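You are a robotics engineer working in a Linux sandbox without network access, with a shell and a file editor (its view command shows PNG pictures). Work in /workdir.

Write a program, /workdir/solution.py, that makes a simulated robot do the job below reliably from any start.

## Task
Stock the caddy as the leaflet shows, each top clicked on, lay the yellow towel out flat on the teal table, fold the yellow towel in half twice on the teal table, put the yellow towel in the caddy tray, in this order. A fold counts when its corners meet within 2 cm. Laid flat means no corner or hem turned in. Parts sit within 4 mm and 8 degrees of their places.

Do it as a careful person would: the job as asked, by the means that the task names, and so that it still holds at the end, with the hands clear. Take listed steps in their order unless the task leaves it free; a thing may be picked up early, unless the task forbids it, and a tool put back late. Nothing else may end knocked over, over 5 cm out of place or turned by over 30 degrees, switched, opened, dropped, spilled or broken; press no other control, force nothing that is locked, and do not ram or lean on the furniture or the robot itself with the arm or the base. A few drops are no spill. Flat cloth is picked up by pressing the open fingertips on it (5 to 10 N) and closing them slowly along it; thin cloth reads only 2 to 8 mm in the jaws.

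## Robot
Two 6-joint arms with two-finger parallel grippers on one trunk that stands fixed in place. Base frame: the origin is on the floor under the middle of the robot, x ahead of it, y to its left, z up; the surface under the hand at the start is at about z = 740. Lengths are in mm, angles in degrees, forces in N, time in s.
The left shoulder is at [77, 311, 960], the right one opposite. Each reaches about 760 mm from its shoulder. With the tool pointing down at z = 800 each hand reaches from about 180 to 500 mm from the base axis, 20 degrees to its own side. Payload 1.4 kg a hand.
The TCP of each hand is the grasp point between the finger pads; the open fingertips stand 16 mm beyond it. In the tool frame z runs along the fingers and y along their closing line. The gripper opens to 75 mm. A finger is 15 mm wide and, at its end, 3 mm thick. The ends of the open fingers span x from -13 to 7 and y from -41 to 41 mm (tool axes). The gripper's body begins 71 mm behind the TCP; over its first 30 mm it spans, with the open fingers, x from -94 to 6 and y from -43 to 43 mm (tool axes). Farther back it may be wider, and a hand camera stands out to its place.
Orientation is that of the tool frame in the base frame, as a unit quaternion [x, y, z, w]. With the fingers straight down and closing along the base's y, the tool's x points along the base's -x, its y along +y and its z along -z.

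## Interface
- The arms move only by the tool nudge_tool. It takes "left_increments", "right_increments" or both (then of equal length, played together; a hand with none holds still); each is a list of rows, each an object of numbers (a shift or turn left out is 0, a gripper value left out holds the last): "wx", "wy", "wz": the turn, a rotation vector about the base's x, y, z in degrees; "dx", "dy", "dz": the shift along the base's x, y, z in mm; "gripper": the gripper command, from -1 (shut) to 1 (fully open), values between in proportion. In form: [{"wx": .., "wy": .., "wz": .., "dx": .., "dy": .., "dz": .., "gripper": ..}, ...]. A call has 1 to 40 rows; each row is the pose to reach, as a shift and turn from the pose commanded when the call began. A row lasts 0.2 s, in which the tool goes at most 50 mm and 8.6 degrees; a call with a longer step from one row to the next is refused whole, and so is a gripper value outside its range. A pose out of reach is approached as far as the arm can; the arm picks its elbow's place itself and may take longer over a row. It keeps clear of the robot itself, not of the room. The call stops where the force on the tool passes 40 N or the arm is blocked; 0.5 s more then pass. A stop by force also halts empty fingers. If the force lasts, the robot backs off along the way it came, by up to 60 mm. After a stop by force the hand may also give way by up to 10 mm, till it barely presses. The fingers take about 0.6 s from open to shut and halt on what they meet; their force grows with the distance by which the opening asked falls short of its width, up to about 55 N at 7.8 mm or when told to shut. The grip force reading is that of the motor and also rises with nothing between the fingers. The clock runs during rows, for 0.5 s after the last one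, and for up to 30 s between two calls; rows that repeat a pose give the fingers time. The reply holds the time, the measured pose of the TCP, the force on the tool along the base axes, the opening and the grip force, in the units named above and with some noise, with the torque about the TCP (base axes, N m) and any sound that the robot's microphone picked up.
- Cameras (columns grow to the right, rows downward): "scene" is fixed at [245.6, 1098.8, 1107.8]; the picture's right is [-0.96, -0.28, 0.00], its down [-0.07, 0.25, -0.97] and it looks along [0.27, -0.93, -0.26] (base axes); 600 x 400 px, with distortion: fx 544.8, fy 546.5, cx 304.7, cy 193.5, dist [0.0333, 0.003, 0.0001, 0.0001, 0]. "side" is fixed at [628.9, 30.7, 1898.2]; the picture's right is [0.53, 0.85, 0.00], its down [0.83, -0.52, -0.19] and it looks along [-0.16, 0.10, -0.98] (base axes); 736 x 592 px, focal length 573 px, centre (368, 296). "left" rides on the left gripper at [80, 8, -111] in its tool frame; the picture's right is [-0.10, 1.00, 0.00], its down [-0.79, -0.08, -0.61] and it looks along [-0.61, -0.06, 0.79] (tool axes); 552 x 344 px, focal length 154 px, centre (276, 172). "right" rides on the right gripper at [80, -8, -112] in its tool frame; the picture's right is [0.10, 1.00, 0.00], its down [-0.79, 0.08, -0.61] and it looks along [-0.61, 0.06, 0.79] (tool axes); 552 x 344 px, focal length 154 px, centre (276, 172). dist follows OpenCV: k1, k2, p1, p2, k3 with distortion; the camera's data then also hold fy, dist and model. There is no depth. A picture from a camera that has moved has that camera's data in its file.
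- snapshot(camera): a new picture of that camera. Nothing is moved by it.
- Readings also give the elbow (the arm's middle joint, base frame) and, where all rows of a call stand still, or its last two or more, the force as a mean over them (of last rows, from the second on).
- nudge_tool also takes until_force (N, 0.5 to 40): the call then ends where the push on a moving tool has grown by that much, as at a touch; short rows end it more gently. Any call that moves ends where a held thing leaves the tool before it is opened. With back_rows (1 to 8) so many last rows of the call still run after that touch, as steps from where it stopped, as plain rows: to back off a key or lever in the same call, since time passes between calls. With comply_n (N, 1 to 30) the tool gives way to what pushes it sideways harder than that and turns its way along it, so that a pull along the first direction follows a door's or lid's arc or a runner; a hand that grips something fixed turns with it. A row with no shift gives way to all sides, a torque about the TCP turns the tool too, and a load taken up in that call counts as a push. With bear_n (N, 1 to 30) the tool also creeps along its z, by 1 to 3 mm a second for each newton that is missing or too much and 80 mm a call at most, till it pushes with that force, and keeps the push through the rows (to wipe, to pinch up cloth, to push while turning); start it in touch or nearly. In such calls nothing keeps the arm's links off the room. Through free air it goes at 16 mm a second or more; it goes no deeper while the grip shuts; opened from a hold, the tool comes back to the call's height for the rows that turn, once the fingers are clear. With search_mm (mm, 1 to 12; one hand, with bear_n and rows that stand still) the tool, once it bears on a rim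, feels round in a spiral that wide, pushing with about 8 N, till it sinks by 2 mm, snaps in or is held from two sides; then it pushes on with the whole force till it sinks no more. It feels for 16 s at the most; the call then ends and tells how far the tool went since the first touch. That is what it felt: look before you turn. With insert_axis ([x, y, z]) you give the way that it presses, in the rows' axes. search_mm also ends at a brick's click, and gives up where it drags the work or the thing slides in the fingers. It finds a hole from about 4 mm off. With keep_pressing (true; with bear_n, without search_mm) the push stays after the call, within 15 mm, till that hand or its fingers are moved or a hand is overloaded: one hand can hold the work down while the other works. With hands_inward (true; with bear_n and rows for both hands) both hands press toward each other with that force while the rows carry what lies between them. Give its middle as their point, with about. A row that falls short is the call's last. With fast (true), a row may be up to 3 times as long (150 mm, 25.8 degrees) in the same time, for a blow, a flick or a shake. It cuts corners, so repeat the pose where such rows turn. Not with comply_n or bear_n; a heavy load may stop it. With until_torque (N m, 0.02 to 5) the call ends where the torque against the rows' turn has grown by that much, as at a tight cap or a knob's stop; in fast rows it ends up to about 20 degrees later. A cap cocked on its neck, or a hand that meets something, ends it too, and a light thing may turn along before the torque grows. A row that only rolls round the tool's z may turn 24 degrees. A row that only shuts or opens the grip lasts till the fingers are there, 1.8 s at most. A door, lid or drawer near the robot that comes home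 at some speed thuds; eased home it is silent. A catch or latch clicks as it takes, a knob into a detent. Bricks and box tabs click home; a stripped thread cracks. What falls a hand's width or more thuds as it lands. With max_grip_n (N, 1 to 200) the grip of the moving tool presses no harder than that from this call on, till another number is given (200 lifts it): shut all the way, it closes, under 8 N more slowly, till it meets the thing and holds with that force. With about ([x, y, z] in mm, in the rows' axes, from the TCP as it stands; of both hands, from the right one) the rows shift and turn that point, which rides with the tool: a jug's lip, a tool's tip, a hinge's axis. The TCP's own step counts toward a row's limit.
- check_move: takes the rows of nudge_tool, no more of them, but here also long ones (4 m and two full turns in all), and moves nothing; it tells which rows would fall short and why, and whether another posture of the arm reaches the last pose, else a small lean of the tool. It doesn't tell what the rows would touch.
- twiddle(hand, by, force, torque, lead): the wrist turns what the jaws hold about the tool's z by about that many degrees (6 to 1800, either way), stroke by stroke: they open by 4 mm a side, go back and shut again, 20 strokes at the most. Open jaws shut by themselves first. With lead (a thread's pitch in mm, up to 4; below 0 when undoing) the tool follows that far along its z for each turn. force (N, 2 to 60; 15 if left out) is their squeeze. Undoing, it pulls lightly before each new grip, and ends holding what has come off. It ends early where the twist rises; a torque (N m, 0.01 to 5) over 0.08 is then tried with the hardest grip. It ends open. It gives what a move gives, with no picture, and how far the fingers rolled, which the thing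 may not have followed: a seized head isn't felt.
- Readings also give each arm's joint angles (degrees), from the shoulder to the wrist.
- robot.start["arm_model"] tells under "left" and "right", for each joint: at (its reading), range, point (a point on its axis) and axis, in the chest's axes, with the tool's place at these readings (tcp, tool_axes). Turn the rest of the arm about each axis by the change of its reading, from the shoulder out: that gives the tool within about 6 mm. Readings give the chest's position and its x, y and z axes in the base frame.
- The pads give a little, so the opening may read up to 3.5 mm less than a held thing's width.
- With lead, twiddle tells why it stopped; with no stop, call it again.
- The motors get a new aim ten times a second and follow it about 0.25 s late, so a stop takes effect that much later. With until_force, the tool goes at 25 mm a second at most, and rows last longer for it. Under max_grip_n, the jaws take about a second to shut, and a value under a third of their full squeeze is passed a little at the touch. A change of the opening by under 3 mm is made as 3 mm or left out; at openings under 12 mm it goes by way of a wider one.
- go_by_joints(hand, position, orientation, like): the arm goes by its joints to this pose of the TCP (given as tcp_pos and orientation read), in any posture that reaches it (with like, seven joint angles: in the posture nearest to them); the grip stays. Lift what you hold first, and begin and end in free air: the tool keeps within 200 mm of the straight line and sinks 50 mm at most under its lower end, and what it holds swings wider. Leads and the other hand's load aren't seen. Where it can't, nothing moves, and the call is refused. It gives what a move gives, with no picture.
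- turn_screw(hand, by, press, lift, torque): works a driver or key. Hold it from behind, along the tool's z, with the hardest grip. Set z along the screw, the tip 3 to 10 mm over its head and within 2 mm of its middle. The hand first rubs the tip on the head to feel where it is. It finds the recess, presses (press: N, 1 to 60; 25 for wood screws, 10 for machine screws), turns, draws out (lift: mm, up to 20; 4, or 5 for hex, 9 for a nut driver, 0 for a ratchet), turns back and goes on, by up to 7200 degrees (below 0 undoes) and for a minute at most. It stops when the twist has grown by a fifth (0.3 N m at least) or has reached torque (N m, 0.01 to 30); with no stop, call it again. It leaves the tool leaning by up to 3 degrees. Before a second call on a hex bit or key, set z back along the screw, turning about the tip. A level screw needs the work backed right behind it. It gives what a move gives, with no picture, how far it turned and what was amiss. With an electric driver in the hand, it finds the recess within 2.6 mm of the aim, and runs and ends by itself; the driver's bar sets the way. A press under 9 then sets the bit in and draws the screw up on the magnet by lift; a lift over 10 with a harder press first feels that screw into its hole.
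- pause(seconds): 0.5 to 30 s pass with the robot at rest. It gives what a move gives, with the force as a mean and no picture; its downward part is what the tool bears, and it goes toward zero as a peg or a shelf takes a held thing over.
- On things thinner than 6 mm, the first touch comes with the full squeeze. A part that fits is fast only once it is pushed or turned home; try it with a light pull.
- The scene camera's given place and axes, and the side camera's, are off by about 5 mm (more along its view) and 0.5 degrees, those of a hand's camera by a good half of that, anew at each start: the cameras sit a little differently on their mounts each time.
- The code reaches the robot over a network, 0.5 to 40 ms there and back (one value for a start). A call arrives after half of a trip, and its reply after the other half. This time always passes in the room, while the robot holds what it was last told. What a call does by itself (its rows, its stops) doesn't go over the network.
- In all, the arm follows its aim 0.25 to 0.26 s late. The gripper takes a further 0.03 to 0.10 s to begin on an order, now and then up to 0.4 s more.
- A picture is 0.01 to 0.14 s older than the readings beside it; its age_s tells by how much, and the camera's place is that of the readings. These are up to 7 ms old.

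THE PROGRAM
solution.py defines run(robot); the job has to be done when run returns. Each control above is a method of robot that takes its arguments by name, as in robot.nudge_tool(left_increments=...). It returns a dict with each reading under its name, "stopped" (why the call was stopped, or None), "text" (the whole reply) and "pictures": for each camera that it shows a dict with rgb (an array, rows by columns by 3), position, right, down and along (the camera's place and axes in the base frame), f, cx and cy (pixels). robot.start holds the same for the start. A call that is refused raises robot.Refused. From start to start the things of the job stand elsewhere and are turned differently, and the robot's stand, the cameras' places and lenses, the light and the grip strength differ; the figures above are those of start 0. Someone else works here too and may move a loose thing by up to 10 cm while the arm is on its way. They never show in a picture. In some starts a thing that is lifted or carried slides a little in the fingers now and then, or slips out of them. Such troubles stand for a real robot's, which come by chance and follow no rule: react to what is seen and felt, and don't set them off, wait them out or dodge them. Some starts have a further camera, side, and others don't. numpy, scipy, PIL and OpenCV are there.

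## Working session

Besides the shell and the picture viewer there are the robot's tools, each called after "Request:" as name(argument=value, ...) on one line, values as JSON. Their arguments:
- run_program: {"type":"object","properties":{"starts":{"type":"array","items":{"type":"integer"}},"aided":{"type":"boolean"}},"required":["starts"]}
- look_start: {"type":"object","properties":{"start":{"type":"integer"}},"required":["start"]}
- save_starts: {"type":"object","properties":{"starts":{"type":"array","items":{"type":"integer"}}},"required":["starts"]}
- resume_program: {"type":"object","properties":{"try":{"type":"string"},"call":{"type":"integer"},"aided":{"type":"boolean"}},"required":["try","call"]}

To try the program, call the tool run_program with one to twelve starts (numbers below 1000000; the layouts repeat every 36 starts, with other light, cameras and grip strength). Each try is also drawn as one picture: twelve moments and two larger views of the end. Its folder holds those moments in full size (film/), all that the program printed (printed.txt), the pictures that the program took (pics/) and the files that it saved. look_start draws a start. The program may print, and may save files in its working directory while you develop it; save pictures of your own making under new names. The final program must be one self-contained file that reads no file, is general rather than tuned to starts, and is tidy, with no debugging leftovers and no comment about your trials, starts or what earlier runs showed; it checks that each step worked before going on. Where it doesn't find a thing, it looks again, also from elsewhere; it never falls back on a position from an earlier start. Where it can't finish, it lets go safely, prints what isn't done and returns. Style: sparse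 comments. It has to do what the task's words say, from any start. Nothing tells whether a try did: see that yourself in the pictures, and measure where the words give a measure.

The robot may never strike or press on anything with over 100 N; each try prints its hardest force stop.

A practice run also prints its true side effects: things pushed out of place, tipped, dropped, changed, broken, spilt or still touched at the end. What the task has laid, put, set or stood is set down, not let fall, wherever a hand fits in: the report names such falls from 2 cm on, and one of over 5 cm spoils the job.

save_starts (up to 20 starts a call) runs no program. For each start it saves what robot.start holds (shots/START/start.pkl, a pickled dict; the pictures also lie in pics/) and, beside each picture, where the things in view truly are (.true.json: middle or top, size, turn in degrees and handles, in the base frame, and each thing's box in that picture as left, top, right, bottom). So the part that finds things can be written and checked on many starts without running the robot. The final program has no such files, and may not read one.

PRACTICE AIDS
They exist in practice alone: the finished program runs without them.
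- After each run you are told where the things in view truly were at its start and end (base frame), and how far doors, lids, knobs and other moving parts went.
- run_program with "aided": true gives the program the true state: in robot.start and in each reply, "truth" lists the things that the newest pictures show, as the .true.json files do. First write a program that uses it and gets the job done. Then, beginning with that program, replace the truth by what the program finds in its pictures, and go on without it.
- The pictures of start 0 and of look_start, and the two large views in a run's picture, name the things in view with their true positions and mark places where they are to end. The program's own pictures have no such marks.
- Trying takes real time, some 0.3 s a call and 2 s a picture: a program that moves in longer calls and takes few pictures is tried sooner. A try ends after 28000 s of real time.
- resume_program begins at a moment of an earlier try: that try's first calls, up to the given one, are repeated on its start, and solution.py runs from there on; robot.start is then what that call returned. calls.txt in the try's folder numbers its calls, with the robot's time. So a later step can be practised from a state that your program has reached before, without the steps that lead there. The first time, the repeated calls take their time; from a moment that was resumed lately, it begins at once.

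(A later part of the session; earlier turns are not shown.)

```bash
cd /workdir; cat src/c_scene.py; cat src/b_view.py
```

```text
TOWARD_TEAL = np.array([-1.0, 0.5, 0.5])


class Landmark:
    """Something at rest on the table, with a place (x, y, yaw) that the pictures refine."""

    SPREAD = np.array([40.0, 40.0, 1e-4])

    def __init__(self, xy, yaw=0.0):
        self.pose = np.array([xy[0], xy[1], yaw], float)
        self.first = self.pose.copy()

    @property
    def xy(self):
        return self.pose[:2].copy()

    def world(self, local):
        return np.asarray(local, float) @ turn([0, 0, self.pose[2]]).T + at_height(self.pose, 0)

    def local(self, points):
        return (points - at_height(self.pose, 0)) @ turn([0, 0, self.pose[2]])

    def slope(self, points, gradient):
        return np.c_[gradient[:, :2], (gradient * np.cross(UP, points - at_height(self.pose, 0))).sum(1)]

    def border(self, view):
        """Points, tangents and trust along the thing's border with the teal top."""
        return np.zeros((0, 3)), np.zeros((0, 3)), np.zeros(0)

    def match(self, view, span):
        """Model points in sight, their normals, the edges found there and the trust in each."""
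        points, tangents, trust = self.border(view)
        seen = view.sees(points)
        points, trust, (at, normals) = points[seen], trust[seen], view.across(points[seen], tangents[seen])
        found, size = find_edges(view.rgb, at, normals, span, TOWARD_TEAL)
        good = (size > 8) & (sample(view.teal, found + 2.5 * normals) > 0.5)
        good &= sample(view.clear, found - 3 * normals) > 0.9
        return points, normals, found, trust * good * self.accepts(view, found - 2 * normals)

    def accepts(self, view, inside):
        return sample(view.teal, inside) < 0.5


class TableEdge(Landmark):
    def __init__(self, xy, outward, length):
        super().__init__(xy)
        self.outward, self.length = np.array([*outward, 0.0]), length

    def border(self, view):
        along = np.cross(self.outward, UP)
        points = self.world(line(-along * self.length / 2, along * self.length / 2, int(self.length / 20)))
        above = (self.world(np.zeros(3)) - view.p) @ self.outward > 15
        points = points[above & (norm(points - view.p, axis=1) < 750)]
        return points, np.tile(along, (len(points), 1)), np.full(len(points), 0.5)


class Caddy(Landmark):
    SPREAD = np.array([40.0, 40.0, np.radians(3)])
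    HALF = np.array([113.0, 148.0])
    WALL, BLOCK, FLOOR = 28.5, 23.7, 8.0
    TRAY = (0, 35, FLOOR)
    WELLS = {"bottle": (72, -113, 20.8), "applicator": (0, -113, 24.8), "tin": (-72, -113, 26.8)}

    def __init__(self, xy, yaw=0.0):
        super().__init__(xy, yaw)
        self.filled = set()

    def well(self, name):
        return self.world([*self.WELLS[name][:2], self.BLOCK])

    def border(self, view):
        (x, y), eye, pieces = self.HALF, self.local(view.p)[:2], []
        for a, b, top in (((x, y), (-x, y), self.WALL), ((-x, y), (-x, -72), self.WALL),
                          ((-x, -84), (-x, -y), self.BLOCK), ((-x, -y), (x, -y), self.BLOCK),
                          ((x, -y), (x, -84), self.BLOCK), ((x, -72), (x, y), self.WALL)):
            along, count = unit(np.subtract(b, a)), int(norm(np.subtract(b, a)) / 10)
            height = 0.0 if (eye - a) @ [along[1], -along[0]] > 0 else top
            pieces.append((line((*a, height), (*b, height), count, 0.04), np.tile([*along, 0], (count, 1)),
                           np.full(count, 1.0 if height else 0.3)))
        points, tangents, trust = (np.concatenate(column) for column in zip(*pieces))
        return self.world(points), tangents @ turn([0, 0, self.pose[2]]).T, trust

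    def accepts(self, view, inside):
        return sample(view.wood, inside) > 0.5

    def gap(self, points):
        local = self.local(points)
        block = (np.abs(local) - [*self.HALF, self.BLOCK + 1]).max(-1)
        return np.minimum(block, (np.abs(local - [0, 35, 0]) - [113, 113, self.WALL + 1.5]).max(-1))

    def match(self, view, span):
        matches = [super().match(view, span)]
        for name, (_, _, radius) in self.WELLS.items():
            if span <= 3 and name not in self.filled and norm(self.well(name) - view.p) < 420:
                rim = rings([(radius, 0)], 24)
                rim = rim[view.sees(rim + self.well(name))]
                at, normals = view.across(rim + self.well(name), np.cross(UP, rim) / radius)
                found, size = find_edges(view.rgb, at, normals, span, np.full(3, 1 / 3))
                good = (size > 8) & (sample(view.wood, found + 2 * normals) > 0.5)
                matches.append((rim + self.well(name), normals, found, 1.0 * good))
        return tuple(np.concatenate(column) for column in zip(*matches))

    def refine(self, views):
        for span in (8, 6, 4, 3, 2):
            H, g = np.diag([0.01, 0.01, 10.0]), np.zeros(3)
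            for view in views:
                match = self.match(view, span)
                miss, weight, gradient, _ = equations(view, *match, 0.3 * span)
                J = self.slope(match[0], gradient)
                H, g = H + J.T @ (J * weight[:, None]), g + J.T @ (weight * miss)
            self.pose -= np.linalg.solve(H, g)
        self.first = self.pose.copy()

    @classmethod
    def search(cls, views, yaws=(0,)):
        grid = Grid((120, -400), (800, 800), 4)
        wood, teal = (grid.average(views, pick, 22)[0] for pick in (lambda v: v.wood, lambda v: v.teal))
        patch, found = grid.patch(220), []
        for yaw in yaws:
            beyond = (np.abs(patch @ np.array([heading(yaw), heading(yaw + 90)]).T) - cls.HALF).max(2)
            score = mean_under(wood - teal, beyond < 0) + 0.5 * mean_under(teal - wood, (beyond >= 0) & (beyond < 30))
            found.append((*grid.best(score), yaw))
        xy, score, yaw = max(found, key=lambda item: item[1])
        return cls(xy, np.radians(yaw)) if score > 0.25 else None


def support(view, match, within=1.2):
    """How many of a match's points lie on an edge, and how many were in sight."""
    points, normals, found, trust = match
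    miss = np.abs(((view.project(points) - found) * normals).sum(1))
    return int(((trust > 0) & (miss < within)).sum()), len(points)


def equations(view, points, normals, found, trust, scale=0.6):
    miss = ((view.project(points) - found) * normals).sum(1)
    gradient = view.gradient(points, normals)
    by_camera = np.c_[-gradient, np.cross(gradient, points - view.p)]
    return miss, trust / (scale ** 2 + miss ** 2), gradient, by_camera


class Scene:
    """What is known of the table, kept in step with the arms' calibration by a bundle adjustment."""

    def __init__(self, models):
        self.models, self.views, self.kept = list(models), [], 0
        self.caddy, self.edges, self.parts = None, {}, {}
        self.leaflet, self.towel = None, None
        self.columns, self.covariance = {}, None
        self.random = np.random.default_rng(0)

    def landmarks(self):
        return [self.caddy, *self.edges.values(), *(part for part in self.parts.values() if part.foot == 0)]

    def obstacles(self, *but):
        things = [Trunk, self.caddy, self.leaflet, self.towel, *self.parts.values()]
        return [thing for thing in things if thing is not None and thing not in but]

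    def doubt(self, view):
        """The covariance of the view's pose against the caddy."""
        if self.covariance is None:
            spread = view.slope * view.model.SPREAD
            return spread @ spread.T + np.diag([20.0, 20.0, 0, 0, 0, 0]) ** 2 + view.slack
        anchor = self.caddy if self.caddy in self.columns else self.views[0].marks[0][0]
        J = np.zeros((6, len(self.covariance)))
        J[:, self.columns[view.model]] = view.slope
        J[:2, self.columns[anchor]] = -np.eye(3)[:2]
        return J @ self.covariance @ J.T + view.slack

    def scatter(self, view, doubt):
        """Tries many poses for a view whose pose is still far off, and keeps the best."""
        points, tangents, _ = (np.concatenate(c) for c in zip(*(m.border(view) for m in self.landmarks())))
        seen = view.sees(points)
        if seen.sum() < 15:
            return
        normals, offsets = view.across(points[seen], tangents[seen])[1], points[seen] - view.p
        root, mean, spread = np.linalg.cholesky(doubt), np.zeros(6), 1.3 * np.eye(6)
        for sigma in (5, 4, 3, 2, 1.5, 1.2):
            teal, draws = blur(view.teal, sigma), mean + self.random.standard_normal((500, 6)) @ spread.T
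            moves = draws @ root.T
            frames = np.array([turn(move[3:]) @ view.R for move in moves])
            at = view.pixels((offsets - moves[:, None, :3]) @ frames)
            score = (sample(teal, at + 1.5 * sigma * normals) - sample(teal, at - 1.5 * sigma * normals)).sum(1)
            elite = draws[np.argsort(0.3 * (draws ** 2).sum(1) - score)[:30]]
            mean, spread = elite.mean(0), np.linalg.cholesky(1.5 * np.cov(elite.T) + 1e-3 * np.eye(6))
        view.play = root @ mean
        view.place()

    def register(self, view):
        """Finds the view's pose from the things in it, and leaves out those that aren't where they were."""
        doubt = 2 * self.doubt(view)
        blur_px = view.focal * np.sqrt(np.trace(doubt[3:, 3:]) + np.trace(doubt[:3, :3]) / 300 ** 2)
        if blur_px > 3.5:
            self.scatter(view, doubt)
        landmarks, firmness = self.landmarks(), np.linalg.inv(doubt)
        for span in (6, 4, 3, 3, 2, 2)[0 if blur_px > 3.5 else 2:]:
            matches = [landmark.match(view, span) for landmark in landmarks]
            joined = [np.concatenate(column) for column in zip(*matches)]
            for _ in range(2):
                miss, weight, _, J = equations(view, *joined, 0.3 * span)
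                view.play = view.play - np.linalg.solve(J.T @ (J * weight[:, None]) + firmness,
                                                        J.T @ (weight * miss) + firmness @ view.play)
                view.place()
        view.marks = []
        for landmark, match in zip(landmarks, matches):
            self.mark(view, landmark, match)

    @staticmethod
    def mark(view, landmark, match):
        hits, count = support(view, match)
        if hits >= max(6, 0.4 * count):
            good = match[3] > 0
            view.marks.append((landmark, landmark.local(match[0][good]), *(item[good] for item in match[1:])))

    def add(self, view):
        self.register(view)
        if view.marks:
            self.views.append(view)
            del self.views[self.kept:max(self.kept, len(self.views) - 24)]
            for old in self.views[:-9] if self.kept else ():
                old.forget()
            self.adjust()

    def adjust(self, rounds=2):
        landmarks = list({id(mark[0]): mark[0] for view in self.views for mark in view.marks}.values())
        blocks = ([(m, "errors", m.MEAN, np.diag(m.SPREAD ** -2.0)) for m in self.models]
                  + [(m, "pose", m.first, np.diag(m.SPREAD ** -2.0)) for m in landmarks]
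                  + [(v, "play", np.zeros(6), np.linalg.inv(v.slack)) for v in self.views])
        ends = np.cumsum([len(block[2]) for block in blocks])
        columns = {block[0]: np.arange(end - len(block[2]), end) for block, end in zip(blocks, ends)}
        for _ in range(rounds):
            H, g = np.zeros((ends[-1], ends[-1])), np.zeros(ends[-1])

            def include(where, J, weight, miss):
                H[np.ix_(where, where)] += J.T @ (J * weight[:, None])
                g[where] += J.T @ (weight * miss)

            for owner, name, mean, firmness in blocks:
                H[np.ix_(columns[owner], columns[owner])] += firmness
                g[columns[owner]] += firmness @ (getattr(owner, name) - mean)
            for model in self.models:
                if model.fingers is not None:
                    shift, axes = model.eye()
                    J = axes.T @ np.c_[-np.eye(3), np.cross(np.eye(3), shift).T]
                    include(columns[model][6:12], J, np.array([4.0, 4.0, 1.0]), -shift @ axes - model.fingers)
            for view in self.views:
                for landmark, local, normals, found, trust in view.marks:
                    points = landmark.world(local)
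                    miss, weight, gradient, J = equations(view, points, normals, found, trust)
                    include(np.r_[columns[view.model], columns[landmark], columns[view]],
                            np.c_[J @ view.slope, landmark.slope(points, gradient), J], weight, miss)
            scale = np.diag(H) ** -0.5
            covariance = scale[:, None] * np.linalg.inv(H * np.outer(scale, scale)) * scale
            step = covariance @ g
            for owner, name, _, _ in blocks:
                setattr(owner, name, getattr(owner, name) - step[columns[owner]])
            for view in self.views:
                view.place()
        self.columns, self.covariance = columns, covariance

    def find_table(self, views):
        """The near and the side edges of the teal top."""
        grid = Grid((40, -1100), (1000, 1100), 3)
        teal, seen = grid.average(views, lambda view: view.teal, 0, 0.02)

        def rise(axis, sign, part):
            inner, outer = np.roll(teal, -4 * sign, axis), np.roll(seen - teal, 4 * sign, axis)
            score = blur((inner * outer * part).sum(1 - axis)[:, None], 1.5)[12:-12, 0]
            return grid.low[axis] + grid.step * (12 + np.argmax(score)), score.max() * grid.step

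        near, length = rise(0, 1, grid.xy[..., 0] < self.caddy.xy[0])
        if length > 120:
            self.edges["near"] = TableEdge((near, self.caddy.xy[1] - 300), (-1, 0), 1300)
        for name, sign in (("right", 1), ("left", -1)):
            y, length = rise(1, sign, sign * (self.caddy.xy[1] - grid.xy[..., 1]) > 200)
            if length > 150:
                self.edges[name] = TableEdge((near + 330, y), (0, -sign), 600)


def finger(side, opening):
    """The corners of a finger in the tool frame."""
    corners = [(5, 0, 17), (-8, 0, 17), (5, 3, 17), (-8, 3, 17), (5, 8, -11), (-22, 0, -4), (-40, 0, -24),
               (5, 25, -52), (5, 25, -69), (5, 0, -69), (-60, 0, -69), (5, 5, -85)]
    return (np.array(corners, float) + [0, opening / 2, 0]) * [1, side, 1]


HAND = np.array([(x, y, z) for x, z in ((5, -57), (5, -90), (-20, -125), (-90, -125), (-90, -71))
                 for y in (-45, 45)], float)


def sample(image, pixels):
    flat = np.asarray(pixels, np.float32).reshape(-1, 2) - 0.5
    padded = np.r_[flat, np.zeros((-len(flat) % 1024 + 1024, 2), np.float32)].reshape(-1, 1024, 2)
    values = cv2.remap(image, padded, None, cv2.INTER_LINEAR, borderMode=cv2.BORDER_CONSTANT)
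    return values.reshape((-1,) + image.shape[2:])[:len(flat)].reshape(pixels.shape[:-1] + image.shape[2:])


def blur(image, sigma):
    return cv2.GaussianBlur(np.asarray(image, np.float32), (0, 0), sigma)


def disc(radius):
    size = 2 * int(round(radius)) + 1
    return cv2.getStructuringElement(cv2.MORPH_ELLIPSE, (size, size))


def mean_under(image, kernel):
    return cv2.filter2D(np.float32(image), -1, np.float32(kernel / kernel.sum()), borderType=cv2.BORDER_CONSTANT)


def paint(mask, pixels, value, grow=0):
    hull = cv2.convexHull(np.clip(pixels, -2000, 2000).round().astype(np.int32))
    cv2.fillConvexPoly(mask, hull, value)
    if grow:
        cv2.polylines(mask, [hull], True, value, 2 * grow)


def find_edges(image, at, normals, span, weights=None):
    """The strongest colour step across each point (toward the given colour, if any), and its size."""
    steps = np.arange(-span - 1.5, span + 1.6, 0.5)
    profile = sample(image, at[:, None] + steps[:, None] * normals[:, None])
    jump, steps = profile[:, 4:] - profile[:, :-4], steps[2:-2]
    size = norm(jump, axis=2) / np.sqrt(3) if weights is None else jump @ weights
    best = np.argmax(size * np.exp(-0.25 * (steps / span) ** 2), axis=1)
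    inner, rows = np.clip(best, 1, len(steps) - 2), np.arange(len(at))
    before, peak, after = (size[rows, inner + k] for k in (-1, 0, 1))
    offset = steps[inner] + 0.25 * np.clip((before - after) / np.minimum(before - 2 * peak + after, -1e-6), -2, 2)
    return at + offset[:, None] * normals, np.where(best == inner, peak, 0)


class Trunk:
    """The slab that carries the robot's shoulders."""

    FRONT, TOP, SIDE = 152.0, 885.0, 400.0

    @classmethod
    def gap(cls, points):
        return np.maximum(points[..., 0] - cls.FRONT, points[..., 2] - cls.TOP)

    @classmethod
    def hides(cls, eye, rays):
        x, y = (eye[k] + rays[..., k] * (cls.TOP - eye[2]) / np.minimum(rays[..., 2], -1e-3) for k in (0, 1))
        return (eye[2] > cls.TOP) & (x < cls.FRONT + 3) & (x > -200) & (np.abs(y) < cls.SIDE)


class View:
    """A picture of a hand camera, with its pose and the edges that were matched in it."""

    TEAL = np.array([-0.31, -0.02])
    # Ranges of red, blue and lightness.
    SHADES = {"teal": ((-9, -0.16), (-0.15, 0.2), (-1.2, 9)), "wood": ((0.15, 0.6), (-0.7, -0.2), (-9, 9)),
              "yellow": ((-0.1, 0.45), (-9, -0.65), (-9, 9)), "cream": ((-0.14, 0.18), (-0.65, -0.22), (0.15, 9)),
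              "white": ((-0.12, 0.15), (-0.2, 0.1), (-0.05, 9)), "grey": ((-0.12, 0.2), (-0.15, 0.1), (-9, -0.05)),
              "green": ((-9, -0.1), (-9, -0.16), (-9, 9)), "purple": ((0.05, 9), (0.3, 9), (-9, 9)),
              "black": ((-0.15, 0.2), (-0.2, 0.15), (-9, 0.3)), "navy": ((-0.15, 0.35), (0.15, 0.9), (-9, 0)),
              "orange": ((0.55, 9), (-9, -0.2), (-9, 9))}

    def __init__(self, model, q, opening, picture):
        self.model, self.q, self.opening = model, q, opening
        self.focal, self.centre = picture["f"], np.array([picture["cx"], picture["cy"]])
        self.rgb = picture["rgb"].astype(np.float32)
        self.play, self.marks = np.zeros(6), []
        self.place()
        self.mask_hand()
        self.classify()

    def place(self):
        p, R, self.slope = self.model.camera(self.q)
        self.p, self.R = p + self.play[:3], turn(self.play[3:]) @ R
        joints = self.slope[:, :6] * self.model.PLAY
        self.slack = joints @ joints.T + np.diag([0.3] * 3 + [5e-4] * 3) ** 2

    def forget(self):
        self.rgb = self.clear = self.red = self.blue = self.light = self.teal = self.wood = None

    def pixels(self, seen):
        return self.centre + self.focal * seen[..., :2] / np.maximum(seen[..., 2:], 1)

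    def project(self, points):
        return self.pixels((points - self.p) @ self.R)

    def project_tool(self, points):
        shift, axes = self.model.eye()
        return self.pixels((points - shift) @ axes)

    def rays(self, pixels):
        return (pixels - self.centre) / self.focal @ self.R[:, :2].T + self.R[:, 2]

    def tool(self):
        shift, axes = self.model.eye()
        R = self.R @ axes.T
        return self.p - R @ shift, R

    def gradient(self, points, normals):
        """How far each point's image moves along its normal per mm that the point moves."""
        seen = (points - self.p) @ self.R
        across = np.c_[normals, -(normals * seen[:, :2]).sum(1) / seen[:, 2]]
        return self.focal / seen[:, 2:] * across @ self.R.T

    def mask_hand(self):
        mask = np.zeros(self.rgb.shape[:2], np.uint8)
        mask[3:-3, 3:-3] = 1
        for corners in (finger(-1, self.opening), finger(1, self.opening), HAND):
            paint(mask, self.project_tool(corners), 0, 10 if self.model.fingers is None else 2)
        rays = self.rays(np.dstack(np.meshgrid(np.arange(mask.shape[1]), np.arange(mask.shape[0]))))
        self.clear = (mask * ~Trunk.hides(self.p, rays)).astype(np.float32)

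    def without(self, clouds):
        """The same view, blind where these convex things are."""
        view = copy.copy(self)
        view.clear = self.clear.copy()
        for cloud in clouds:
            if ((cloud - self.p) @ self.R[:, 2]).min() > 10:
                paint(view.clear, self.project(cloud), 0, 1)
        return view

    def classify(self):
        """Colours as log ratios to green, with the cast taken out by the table's own colour."""
        logs = np.log(blur(self.rgb, 0.7) + 4)
        red, blue, light = logs[..., 0] - logs[..., 1], logs[..., 2] - logs[..., 1], logs[..., 1]
        table = (red < -0.15) & (np.abs(blue) < 0.2) & (light > 3.8) & (self.clear > 0)
        cast, level = np.zeros(2), np.log(110)
        if table.sum() > 2000:
            cast, level = [np.median(red[table]), np.median(blue[table])] - self.TEAL, np.percentile(light[table], 70)
        self.red, self.blue, self.light = red - np.float32(cast[0]), blue - np.float32(cast[1]), light - np.float32(level)
        self.teal, self.wood = self.shade("teal"), self.shade("wood")

    def shade(self, name):
        inside = np.ones(self.red.shape, bool)
        for channel, (low, high) in zip((self.red, self.blue, self.light), self.SHADES[name]):
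            inside &= (channel > low) & (channel < high)
        if name == "black":
            inside |= self.light < -1.2
        return inside.astype(np.float32)

    def cloth(self):
        return np.float32((self.red > -0.12) & (self.blue < -0.3) & (self.red < -0.08 - 0.4 * self.blue))

    def sees(self, points):
        return (sample(self.clear, self.project(points)) > 0.9) & ((points - self.p) @ self.R[:, 2] > 20)

    def across(self, points, tangents):
        at = self.project(points)
        along = unit(self.project(points + 0.5 * tangents) - at)
        return at, np.c_[-along[:, 1], along[:, 0]]

    def read(self, image, points):
        """An image's values at points of the room, and whether the points are in sight."""
        pixels = self.project(points)
        return sample(image, pixels), sample(self.clear, pixels) * ((points - self.p) @ self.R[:, 2] > 20)


class Grid:
    """A patch of the table, rows along x and columns along y."""

    def __init__(self, low, high, step):
        self.low, self.step = np.array(low, float), step
        x, y = (np.arange(a, b, step) for a, b in zip(low, high))
        self.xy = np.stack(np.meshgrid(x, y, indexing="ij"), axis=-1).astype(np.float32)

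    def points(self, height):
        return np.dstack([self.xy, np.full(self.xy.shape[:2], TABLE + height, np.float32)])

    def average(self, views, pick, height, doubt=0.2, radius=0.0):
        """The mean of what the views show on a level plane (or on the sides of cylinders with that radius),
        and how much of it they see."""
        points, total, weight = self.points(height), 0.0, 0.0
        for view in views:
            offset = view.p - points
            normals = unit(offset * [1, 1, 0]) if radius else UP
            values, seen = view.read(pick(view), points + radius * normals)
            facing = np.clip((unit(offset - radius * normals) * normals).sum(2), 0, 1)
            seen = (seen * (300 / norm(offset, axis=2)) ** 2 * facing).astype(np.float32)
            total, weight = total + values * (seen if values.ndim == 2 else seen[..., None]), weight + seen
        share = weight + doubt + 1e-6
        return total / (share if total.ndim == 2 else share[..., None]), weight / share

    def best(self, score):
        cell = np.unravel_index(np.argmax(score), score.shape)
        return self.xy[cell].astype(float), float(score[cell])

    def patch(self, radius):
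        reach = self.step * np.ceil(radius / self.step)
        return Grid((-reach, -reach), (reach + self.step / 2, reach + self.step / 2), self.step).xy

    def cells(self, xy):
        return ((np.asarray(xy) - self.low) / self.step)[..., ::-1]


def fit_fingers(views):
    """Finds the open fingers in the mean of the views: the fingertips' middle in the camera's frame."""
    view, image = views[0], np.mean([view.rgb for view in views], axis=0)
    inner = np.array([(-8.8, 0.8, 14.5), (-22.8, 0.8, -4.5), (-40.8, 0.8, -24.5)], float)
    outer = np.array([(4.2, 3.8, 14.5), (4.2, 8.6, -11.5), (4.2, 24.3, -48.5)], float)
    points, tangents = [], []
    for side in (-1, 1):
        for edge, way in ((inner, 1), (outer, -1)):
            edge = (edge + [0, view.opening / 2, 0]) * [1, side, 1]
            for a, b in zip(edge, edge[1:]):
                points.append(line(a, b, 10, 0.1))
                tangents.append(np.tile(unit(b - a) * side * way, (10, 1)))
    shift, axes = view.model.eye()
    points, tangents = (np.vstack(points) - shift) @ axes, np.vstack(tangents) @ axes
    along = unit(view.pixels(points + tangents) - view.pixels(points))
    normals, moved = np.c_[-along[:, 1], along[:, 0]], np.zeros(3)
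    for span in (14, 10, 6, 4, 3, 2, 2):
        seen = points + moved
        at = view.pixels(seen)
        found, size = find_edges(image, at, normals, span, np.array([0, 0.5, 0.5]))
        miss = ((found - at) * normals).sum(1)
        J = view.focal / seen[:, 2:] * np.c_[normals, -(normals * seen[:, :2]).sum(1) / seen[:, 2]]
        weight = (size > 5) / (1 + (miss / (0.4 * span)) ** 2)
        moved = moved + np.linalg.solve(J.T @ (J * weight[:, None]) + 0.02 * np.eye(3), J.T @ (weight * miss))
    if np.mean((size > 5) & (np.abs(miss) < 1)) > 0.6:
        view.model.fingers = (np.zeros(3) - shift) @ axes + moved
```

```bash
cd /workdir; ls runs | tail -30; cat sheet2.py; cat build.py; ls runs/013_start1 | head -80; grep -v "look \|aim \|push \|peck\|held \|shut\|checkpoint\|placed\|direct\|caddy support" runs/013_start1/notes.txt | cut -c1-260
```

```text
010_start32
010_start34
010_start4
010_start5
010_start7
010_start8
010_start9
011_start1
011_start102
011_start107
011_start109
011_start12
011_start15
011_start20
011_start22
011_start27
011_start4
012_start102
013_start0
013_start1
013_start12
013_start15
013_start18
013_start2
013_start22
013_start27
013_start3
013_start4
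013_start5
013_start6
import sys,glob,cv2,plot,os,numpy as np
# usage: sheet2.py pattern cols scale runs...
pat,cols,scale=sys.argv[1],int(sys.argv[2]),float(sys.argv[3]); ims=[]
for run in sys.argv[4:]:
    fs=sorted(f for p in pat.split(',') for f in glob.glob(f'runs/{run}/[0-9][0-9][0-9][0-9]_{p}.png'))
    keep=[f for f,g in zip(fs,fs[1:]+[None]) if not(g and f[-9:]=='shape.png'==g[-9:] and int(os.path.basename(g)[:4])-int(os.path.basename(f)[:4])<5)]
    row=[]
    for f in keep[:cols] if len(sys.argv)>5 else keep:
        im=cv2.resize(cv2.imread(f),None,fx=scale,fy=scale,interpolation=cv2.INTER_AREA)
        cv2.putText(im,run.split('start')[1]+':'+os.path.basename(f)[1:-4],(3,12),0,.42,(255,255,255)); row.append(im)
    if row: ims+=row+[np.zeros_like(row[0])]*(-len(row)%cols)
cv2.imwrite('v/a.png',plot.tile(ims,cols))
import sys,glob,re
def text(final=False,tail=None):
    s=''.join(open(f).read() for f in sorted(glob.glob('/workdir/src/[a-y]_*.py')))
    if final: return ''.join(l for l in s.splitlines(True) if '#dev' not in l)
    return s+open('/workdir/src/z_dev.py').read()+(open(tail).read() if tail else '')
if __name__=='__main__':
    a=sys.argv[1:]
    open('/workdir/solution.py','w').write(text('final' in a,a[0] if a and a[0]!='final' else None))
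0161_shape.png
0168_taken_left.png
0169_taken_right.png
0180_taut_left.png
0181_taut_right.png
0182_taut_scene.png
0184_laid_left.png
0185_laid_right.png
0192_shape.png
0199_taken_left.png
0200_taken_right.png
0204_taut_left.png
0205_taut_right.png
0206_taut_scene.png
0208_laid_left.png
0209_laid_right.png
0213_shape.png
0222_taken_left.png
0223_taken_right.png
0225_over_left.png
0226_over_right.png
0227_over_scene.png
0231_shape.png
0238_taken_right.png
0240_over_right.png
0241_over_scene.png
0248_shape.png
0255_taken_left.png
0257_carried_left.png
0258_carried_scene.png
0260_intray_left.png
0263_end.png
calls.pkl
calls.txt
film
film.png
notes.txt
pics
printed.txt
solution.py
state_0021.pkl
state_0039.pkl
state_0061.pkl
state_0082.pkl
state_0105.pkl
state_0128.pkl
state_0155.pkl
state_0186.pkl
state_0210.pkl
state_0231.pkl
state_0248.pkl
[21 28s 65r] survey caddy [319.5 306.6  -0. ] off [-0.5  1.6  0. ] leaflet [500. 455.  -0.] {'bottle': array([397.9,  85.9]), 'tin': array([453.5, -46.2]), 'applicator': array([250.4,  84.8]), 'cap': array([295.7,  29.5]), 'lid': array([368.9,  -2.8]), 'grip':
[161 202s 407r] shape (353 -293 3) (232 -403 15) (390 -388 43) (444 -207 4) open 0.29 top 66.00 area 0.29
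[161 202s 407r] flat? [182.3 216.9 189.1 138.8] stray 30.28 area 0.29 [ 62.9 117.9 100.8  82.2]
[161 202s 408r] pair 1.70 [ 429.7 -168.9] [ 277.6 -281.4] 44.55
[161 202s 408r] pair 1.65 [ 429.7 -168.9] [ 232.9 -412.8] 16.95
[164 206s 415r] agrees [0. 0.]
[164 206s 415r] agrees [0.2 0.3]
[164 206s 416r] take left yaw -35 tilt 37 al 0.97 bite 36.00 [ 429.7 -168.9] moved [1.3 0.3] angle 95 true 3 at [ 13.5 -38.8   4. ]
[164 206s 416r] take right yaw -70 tilt 0 al 0.97 bite 36.00 [ 232.9 -412.8] moved [-3.9  1.3] angle 77 true 1 at [ 3.4  8.1 15. ]
[169 220s 481r] taken [('left', 3.9, array([ 420., -199.,   10.])), ('right', 3.3, array([ 259., -398.,   11.]))] (353 -293 3) (258 -401 22) (391 -390 39) (447 -197 10)
[179 238s 554r] stretch 438.92 425.51 [-0.2 -1.4  0.4] [-0.6  3.4 -1.6]
[182 238s 559r] taut [('left', 3.8, array([272.,  89., 376.])), ('right', 3.3, array([ 267., -336.,  377.]))] (255 -119 166) (267 -338 393) (312 -92 219) (294 86 355)
[185 246s 593r] laid [('left', 3.8, array([549.,  77.,   6.])), ('right', 3.2, array([ 549., -335.,    9.]))] (321 -131 5) (551 -336 21) (406 -93 3) (543 100 3)
[192 258s 615r] shape (321 -124 5) (581 -322 7) (407 -89 3) (517 132 3) open 0.63 top 19.00 area 0.64
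[192 258s 615r] flat? [0. 0. 0. 0.] stray inf area 0.64 None
[192 258s 615r] pair 3.27 [520.7 139.8] [ 318.5 -123.5] 10.20
[195 264s 623r] agrees [0. 0.]
[195 264s 623r] agrees [0. 0.]
[195 264s 623r] take left yaw 6 tilt 10 al 1.00 bite 25.00 [520.7 139.8] moved [-2.6 -4.7] angle 94 true 3 at [-0.6 -3.5  3. ]
[195 264s 623r] take right yaw -54 tilt 0 al 0.87 bite 25.00 [ 318.5 -123.5] moved [ 0.3 -0.5] angle 94 true 0 at [ 2.7 -0.4  5. ]
[200 277s 669r] taken [('left', 3.9, array([518., 112.,   7.])), ('right', 2.1, array([ 339., -115.,   10.]))] (341 -118 12) (578 -323 7) (406 -88 3) (518 114 7)
[203 285s 695r] stretch 329.59 316.48 [ 0.3 -0.8 -0.9] [0.4 2.1 0.5]
[206 285s 698r] taut [('left', 3.6, array([270.,  85., 377.])), ('right', 2.0, array([ 267., -231.,  378.]))] (274 -233 387) (274 -247 79) (260 76 73) (264 79 378)
[209 293s 727r] laid [('left', 3.6, array([547.,  80.,   8.])), ('right', 2.0, array([ 548., -227.,    9.]))] (554 -227 13) (258 -242 3) (252 86 4) (540 76 9)
[213 301s 743r] shape (581 -236 10) (259 -242 3) (252 86 4) (578 80 9) open 0.99 top 11.00 area 1.00
[213 301s 743r] flat? [334.9 325.1 337.5 342.6] stray 10.04 area 1.00 [95.3 84.4 95.1 87.3]
[213 301s 744r] fold plans [20, 59]
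[218 309s 754r] agrees [0. 0.]
[218 309s 754r] agrees [0. 0.]
[218 309s 754r] take left yaw -37 tilt 25 al 0.97 bite 25.00 [588.4  82.4] moved [-4.2 -2.4] angle 97 true 3 at [-5.7 -0.4  9. ]
[218 309s 754r] take right yaw 14 tilt 18 al 0.87 bite 25.00 [ 592.2 -242.7] moved [-0.8  2.9] angle 83 true 0 at [-9.9  3.4 10. ]
[223 322s 790r] taken [('left', 2.6, array([566.,  63.,   7.])), ('right', 2.2, array([ 580., -220.,    7.]))] (573 -223 12) (259 -242 3) (256 86 4) (563 68 15)
[223 322s 790r] arch left twist -109.59 1 end [266.6  72.8]
[223 322s 790r] arch right twist 154.88 1 end [ 266.3 -228. ]
[227 329s 817r] over [('left', 2.6, array([269.,  65.,   9.])), ('right', 2.2, array([ 269., -223.,    9.]))] (275 -233 16) (254 -240 3) (253 86 4) (273 69 18)
[228 331s 823r] short ["left hand out of reach, approached as far as the arm can: row 1 (row 1: the arm would meet the robot's body; short by 15.0 mm and 0.0 degrees)"]
[231 336s 833r] shape (264 -241 13) (254 -241 3) (257 82 4) (268 76 13) open 0.52 top 21.00 area 0.53
[231 336s 833r] half? [173.9 329.3 175.4 327.4] stray 4.49
[234 342s 841r] agrees [0. 0.]
[234 342s 841r] take right yaw 0 tilt 0 al 1.00 bite 28 [ 338.6 -243.9] moved [ 1.3 -0. ] angle 178 true 0 at [-75.4   2.6  13. ]
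[238 356s 885r] taken [('right', 8.2, array([ 339., -217.,   10.]))] (271 -242 16) (265 -242 3) (257 82 4) (268 76 13)
[238 356s 885r] arch right twist -0.84 1 end [342.2  56.5]
[241 362s 906r] over [('right', 8.2, array([342.,  54.,  17.]))] (269 65 36) (255 47 26) (255 89 4) (266 83 13)
[248 374s 927r] shape (267 74 19) (255 46 25) (255 88 4) (267 83 13) open 0.29 top 56.00 area 0.28
[248 374s 927r] quarter? [176.4 171.5 172.1 185.5] stray 3.22
[251 381s 935r] agrees [0.  0.4]
[251 381s 935r] take left yaw -14 tilt 0 al 0.97 bite 36 [338.3  91.5] moved [ 1.5 -0.5] angle 178 true 3 at [-72.3  -8.3  13. ]
[255 394s 1002r] taken [('left', 4.8, array([334.,  60.,  11.]))] (269 78 21) (255 51 25) (256 92 4) (269 85 20)
[258 402s 1048r] carried [('left', 4.7, array([319., 269., 286.]))] (255 269 278) (257 276 118) (350 343 102) (259 291 281)
[260 408s 1079r] in tray [('left', 4.7, array([318., 395.,  26.]))] (250 392 32) (258 273 14) (306 363 11) (250 398 30)
[263 416s 1096r] end (249 388 19) (258 273 14) (306 363 11) (249 396 11) open 0.28 top 68.00 area 0.28
```

```bash
cd /workdir; python3 sheet2.py shape,end 6 0.55 013_start1 013_start18 013_start15 013_start2 013_start4 013_start27; python3 -c "
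import cv2; print(cv2.imread('v/a.png').shape)"
```

```text
(1326, 1326, 3)
```

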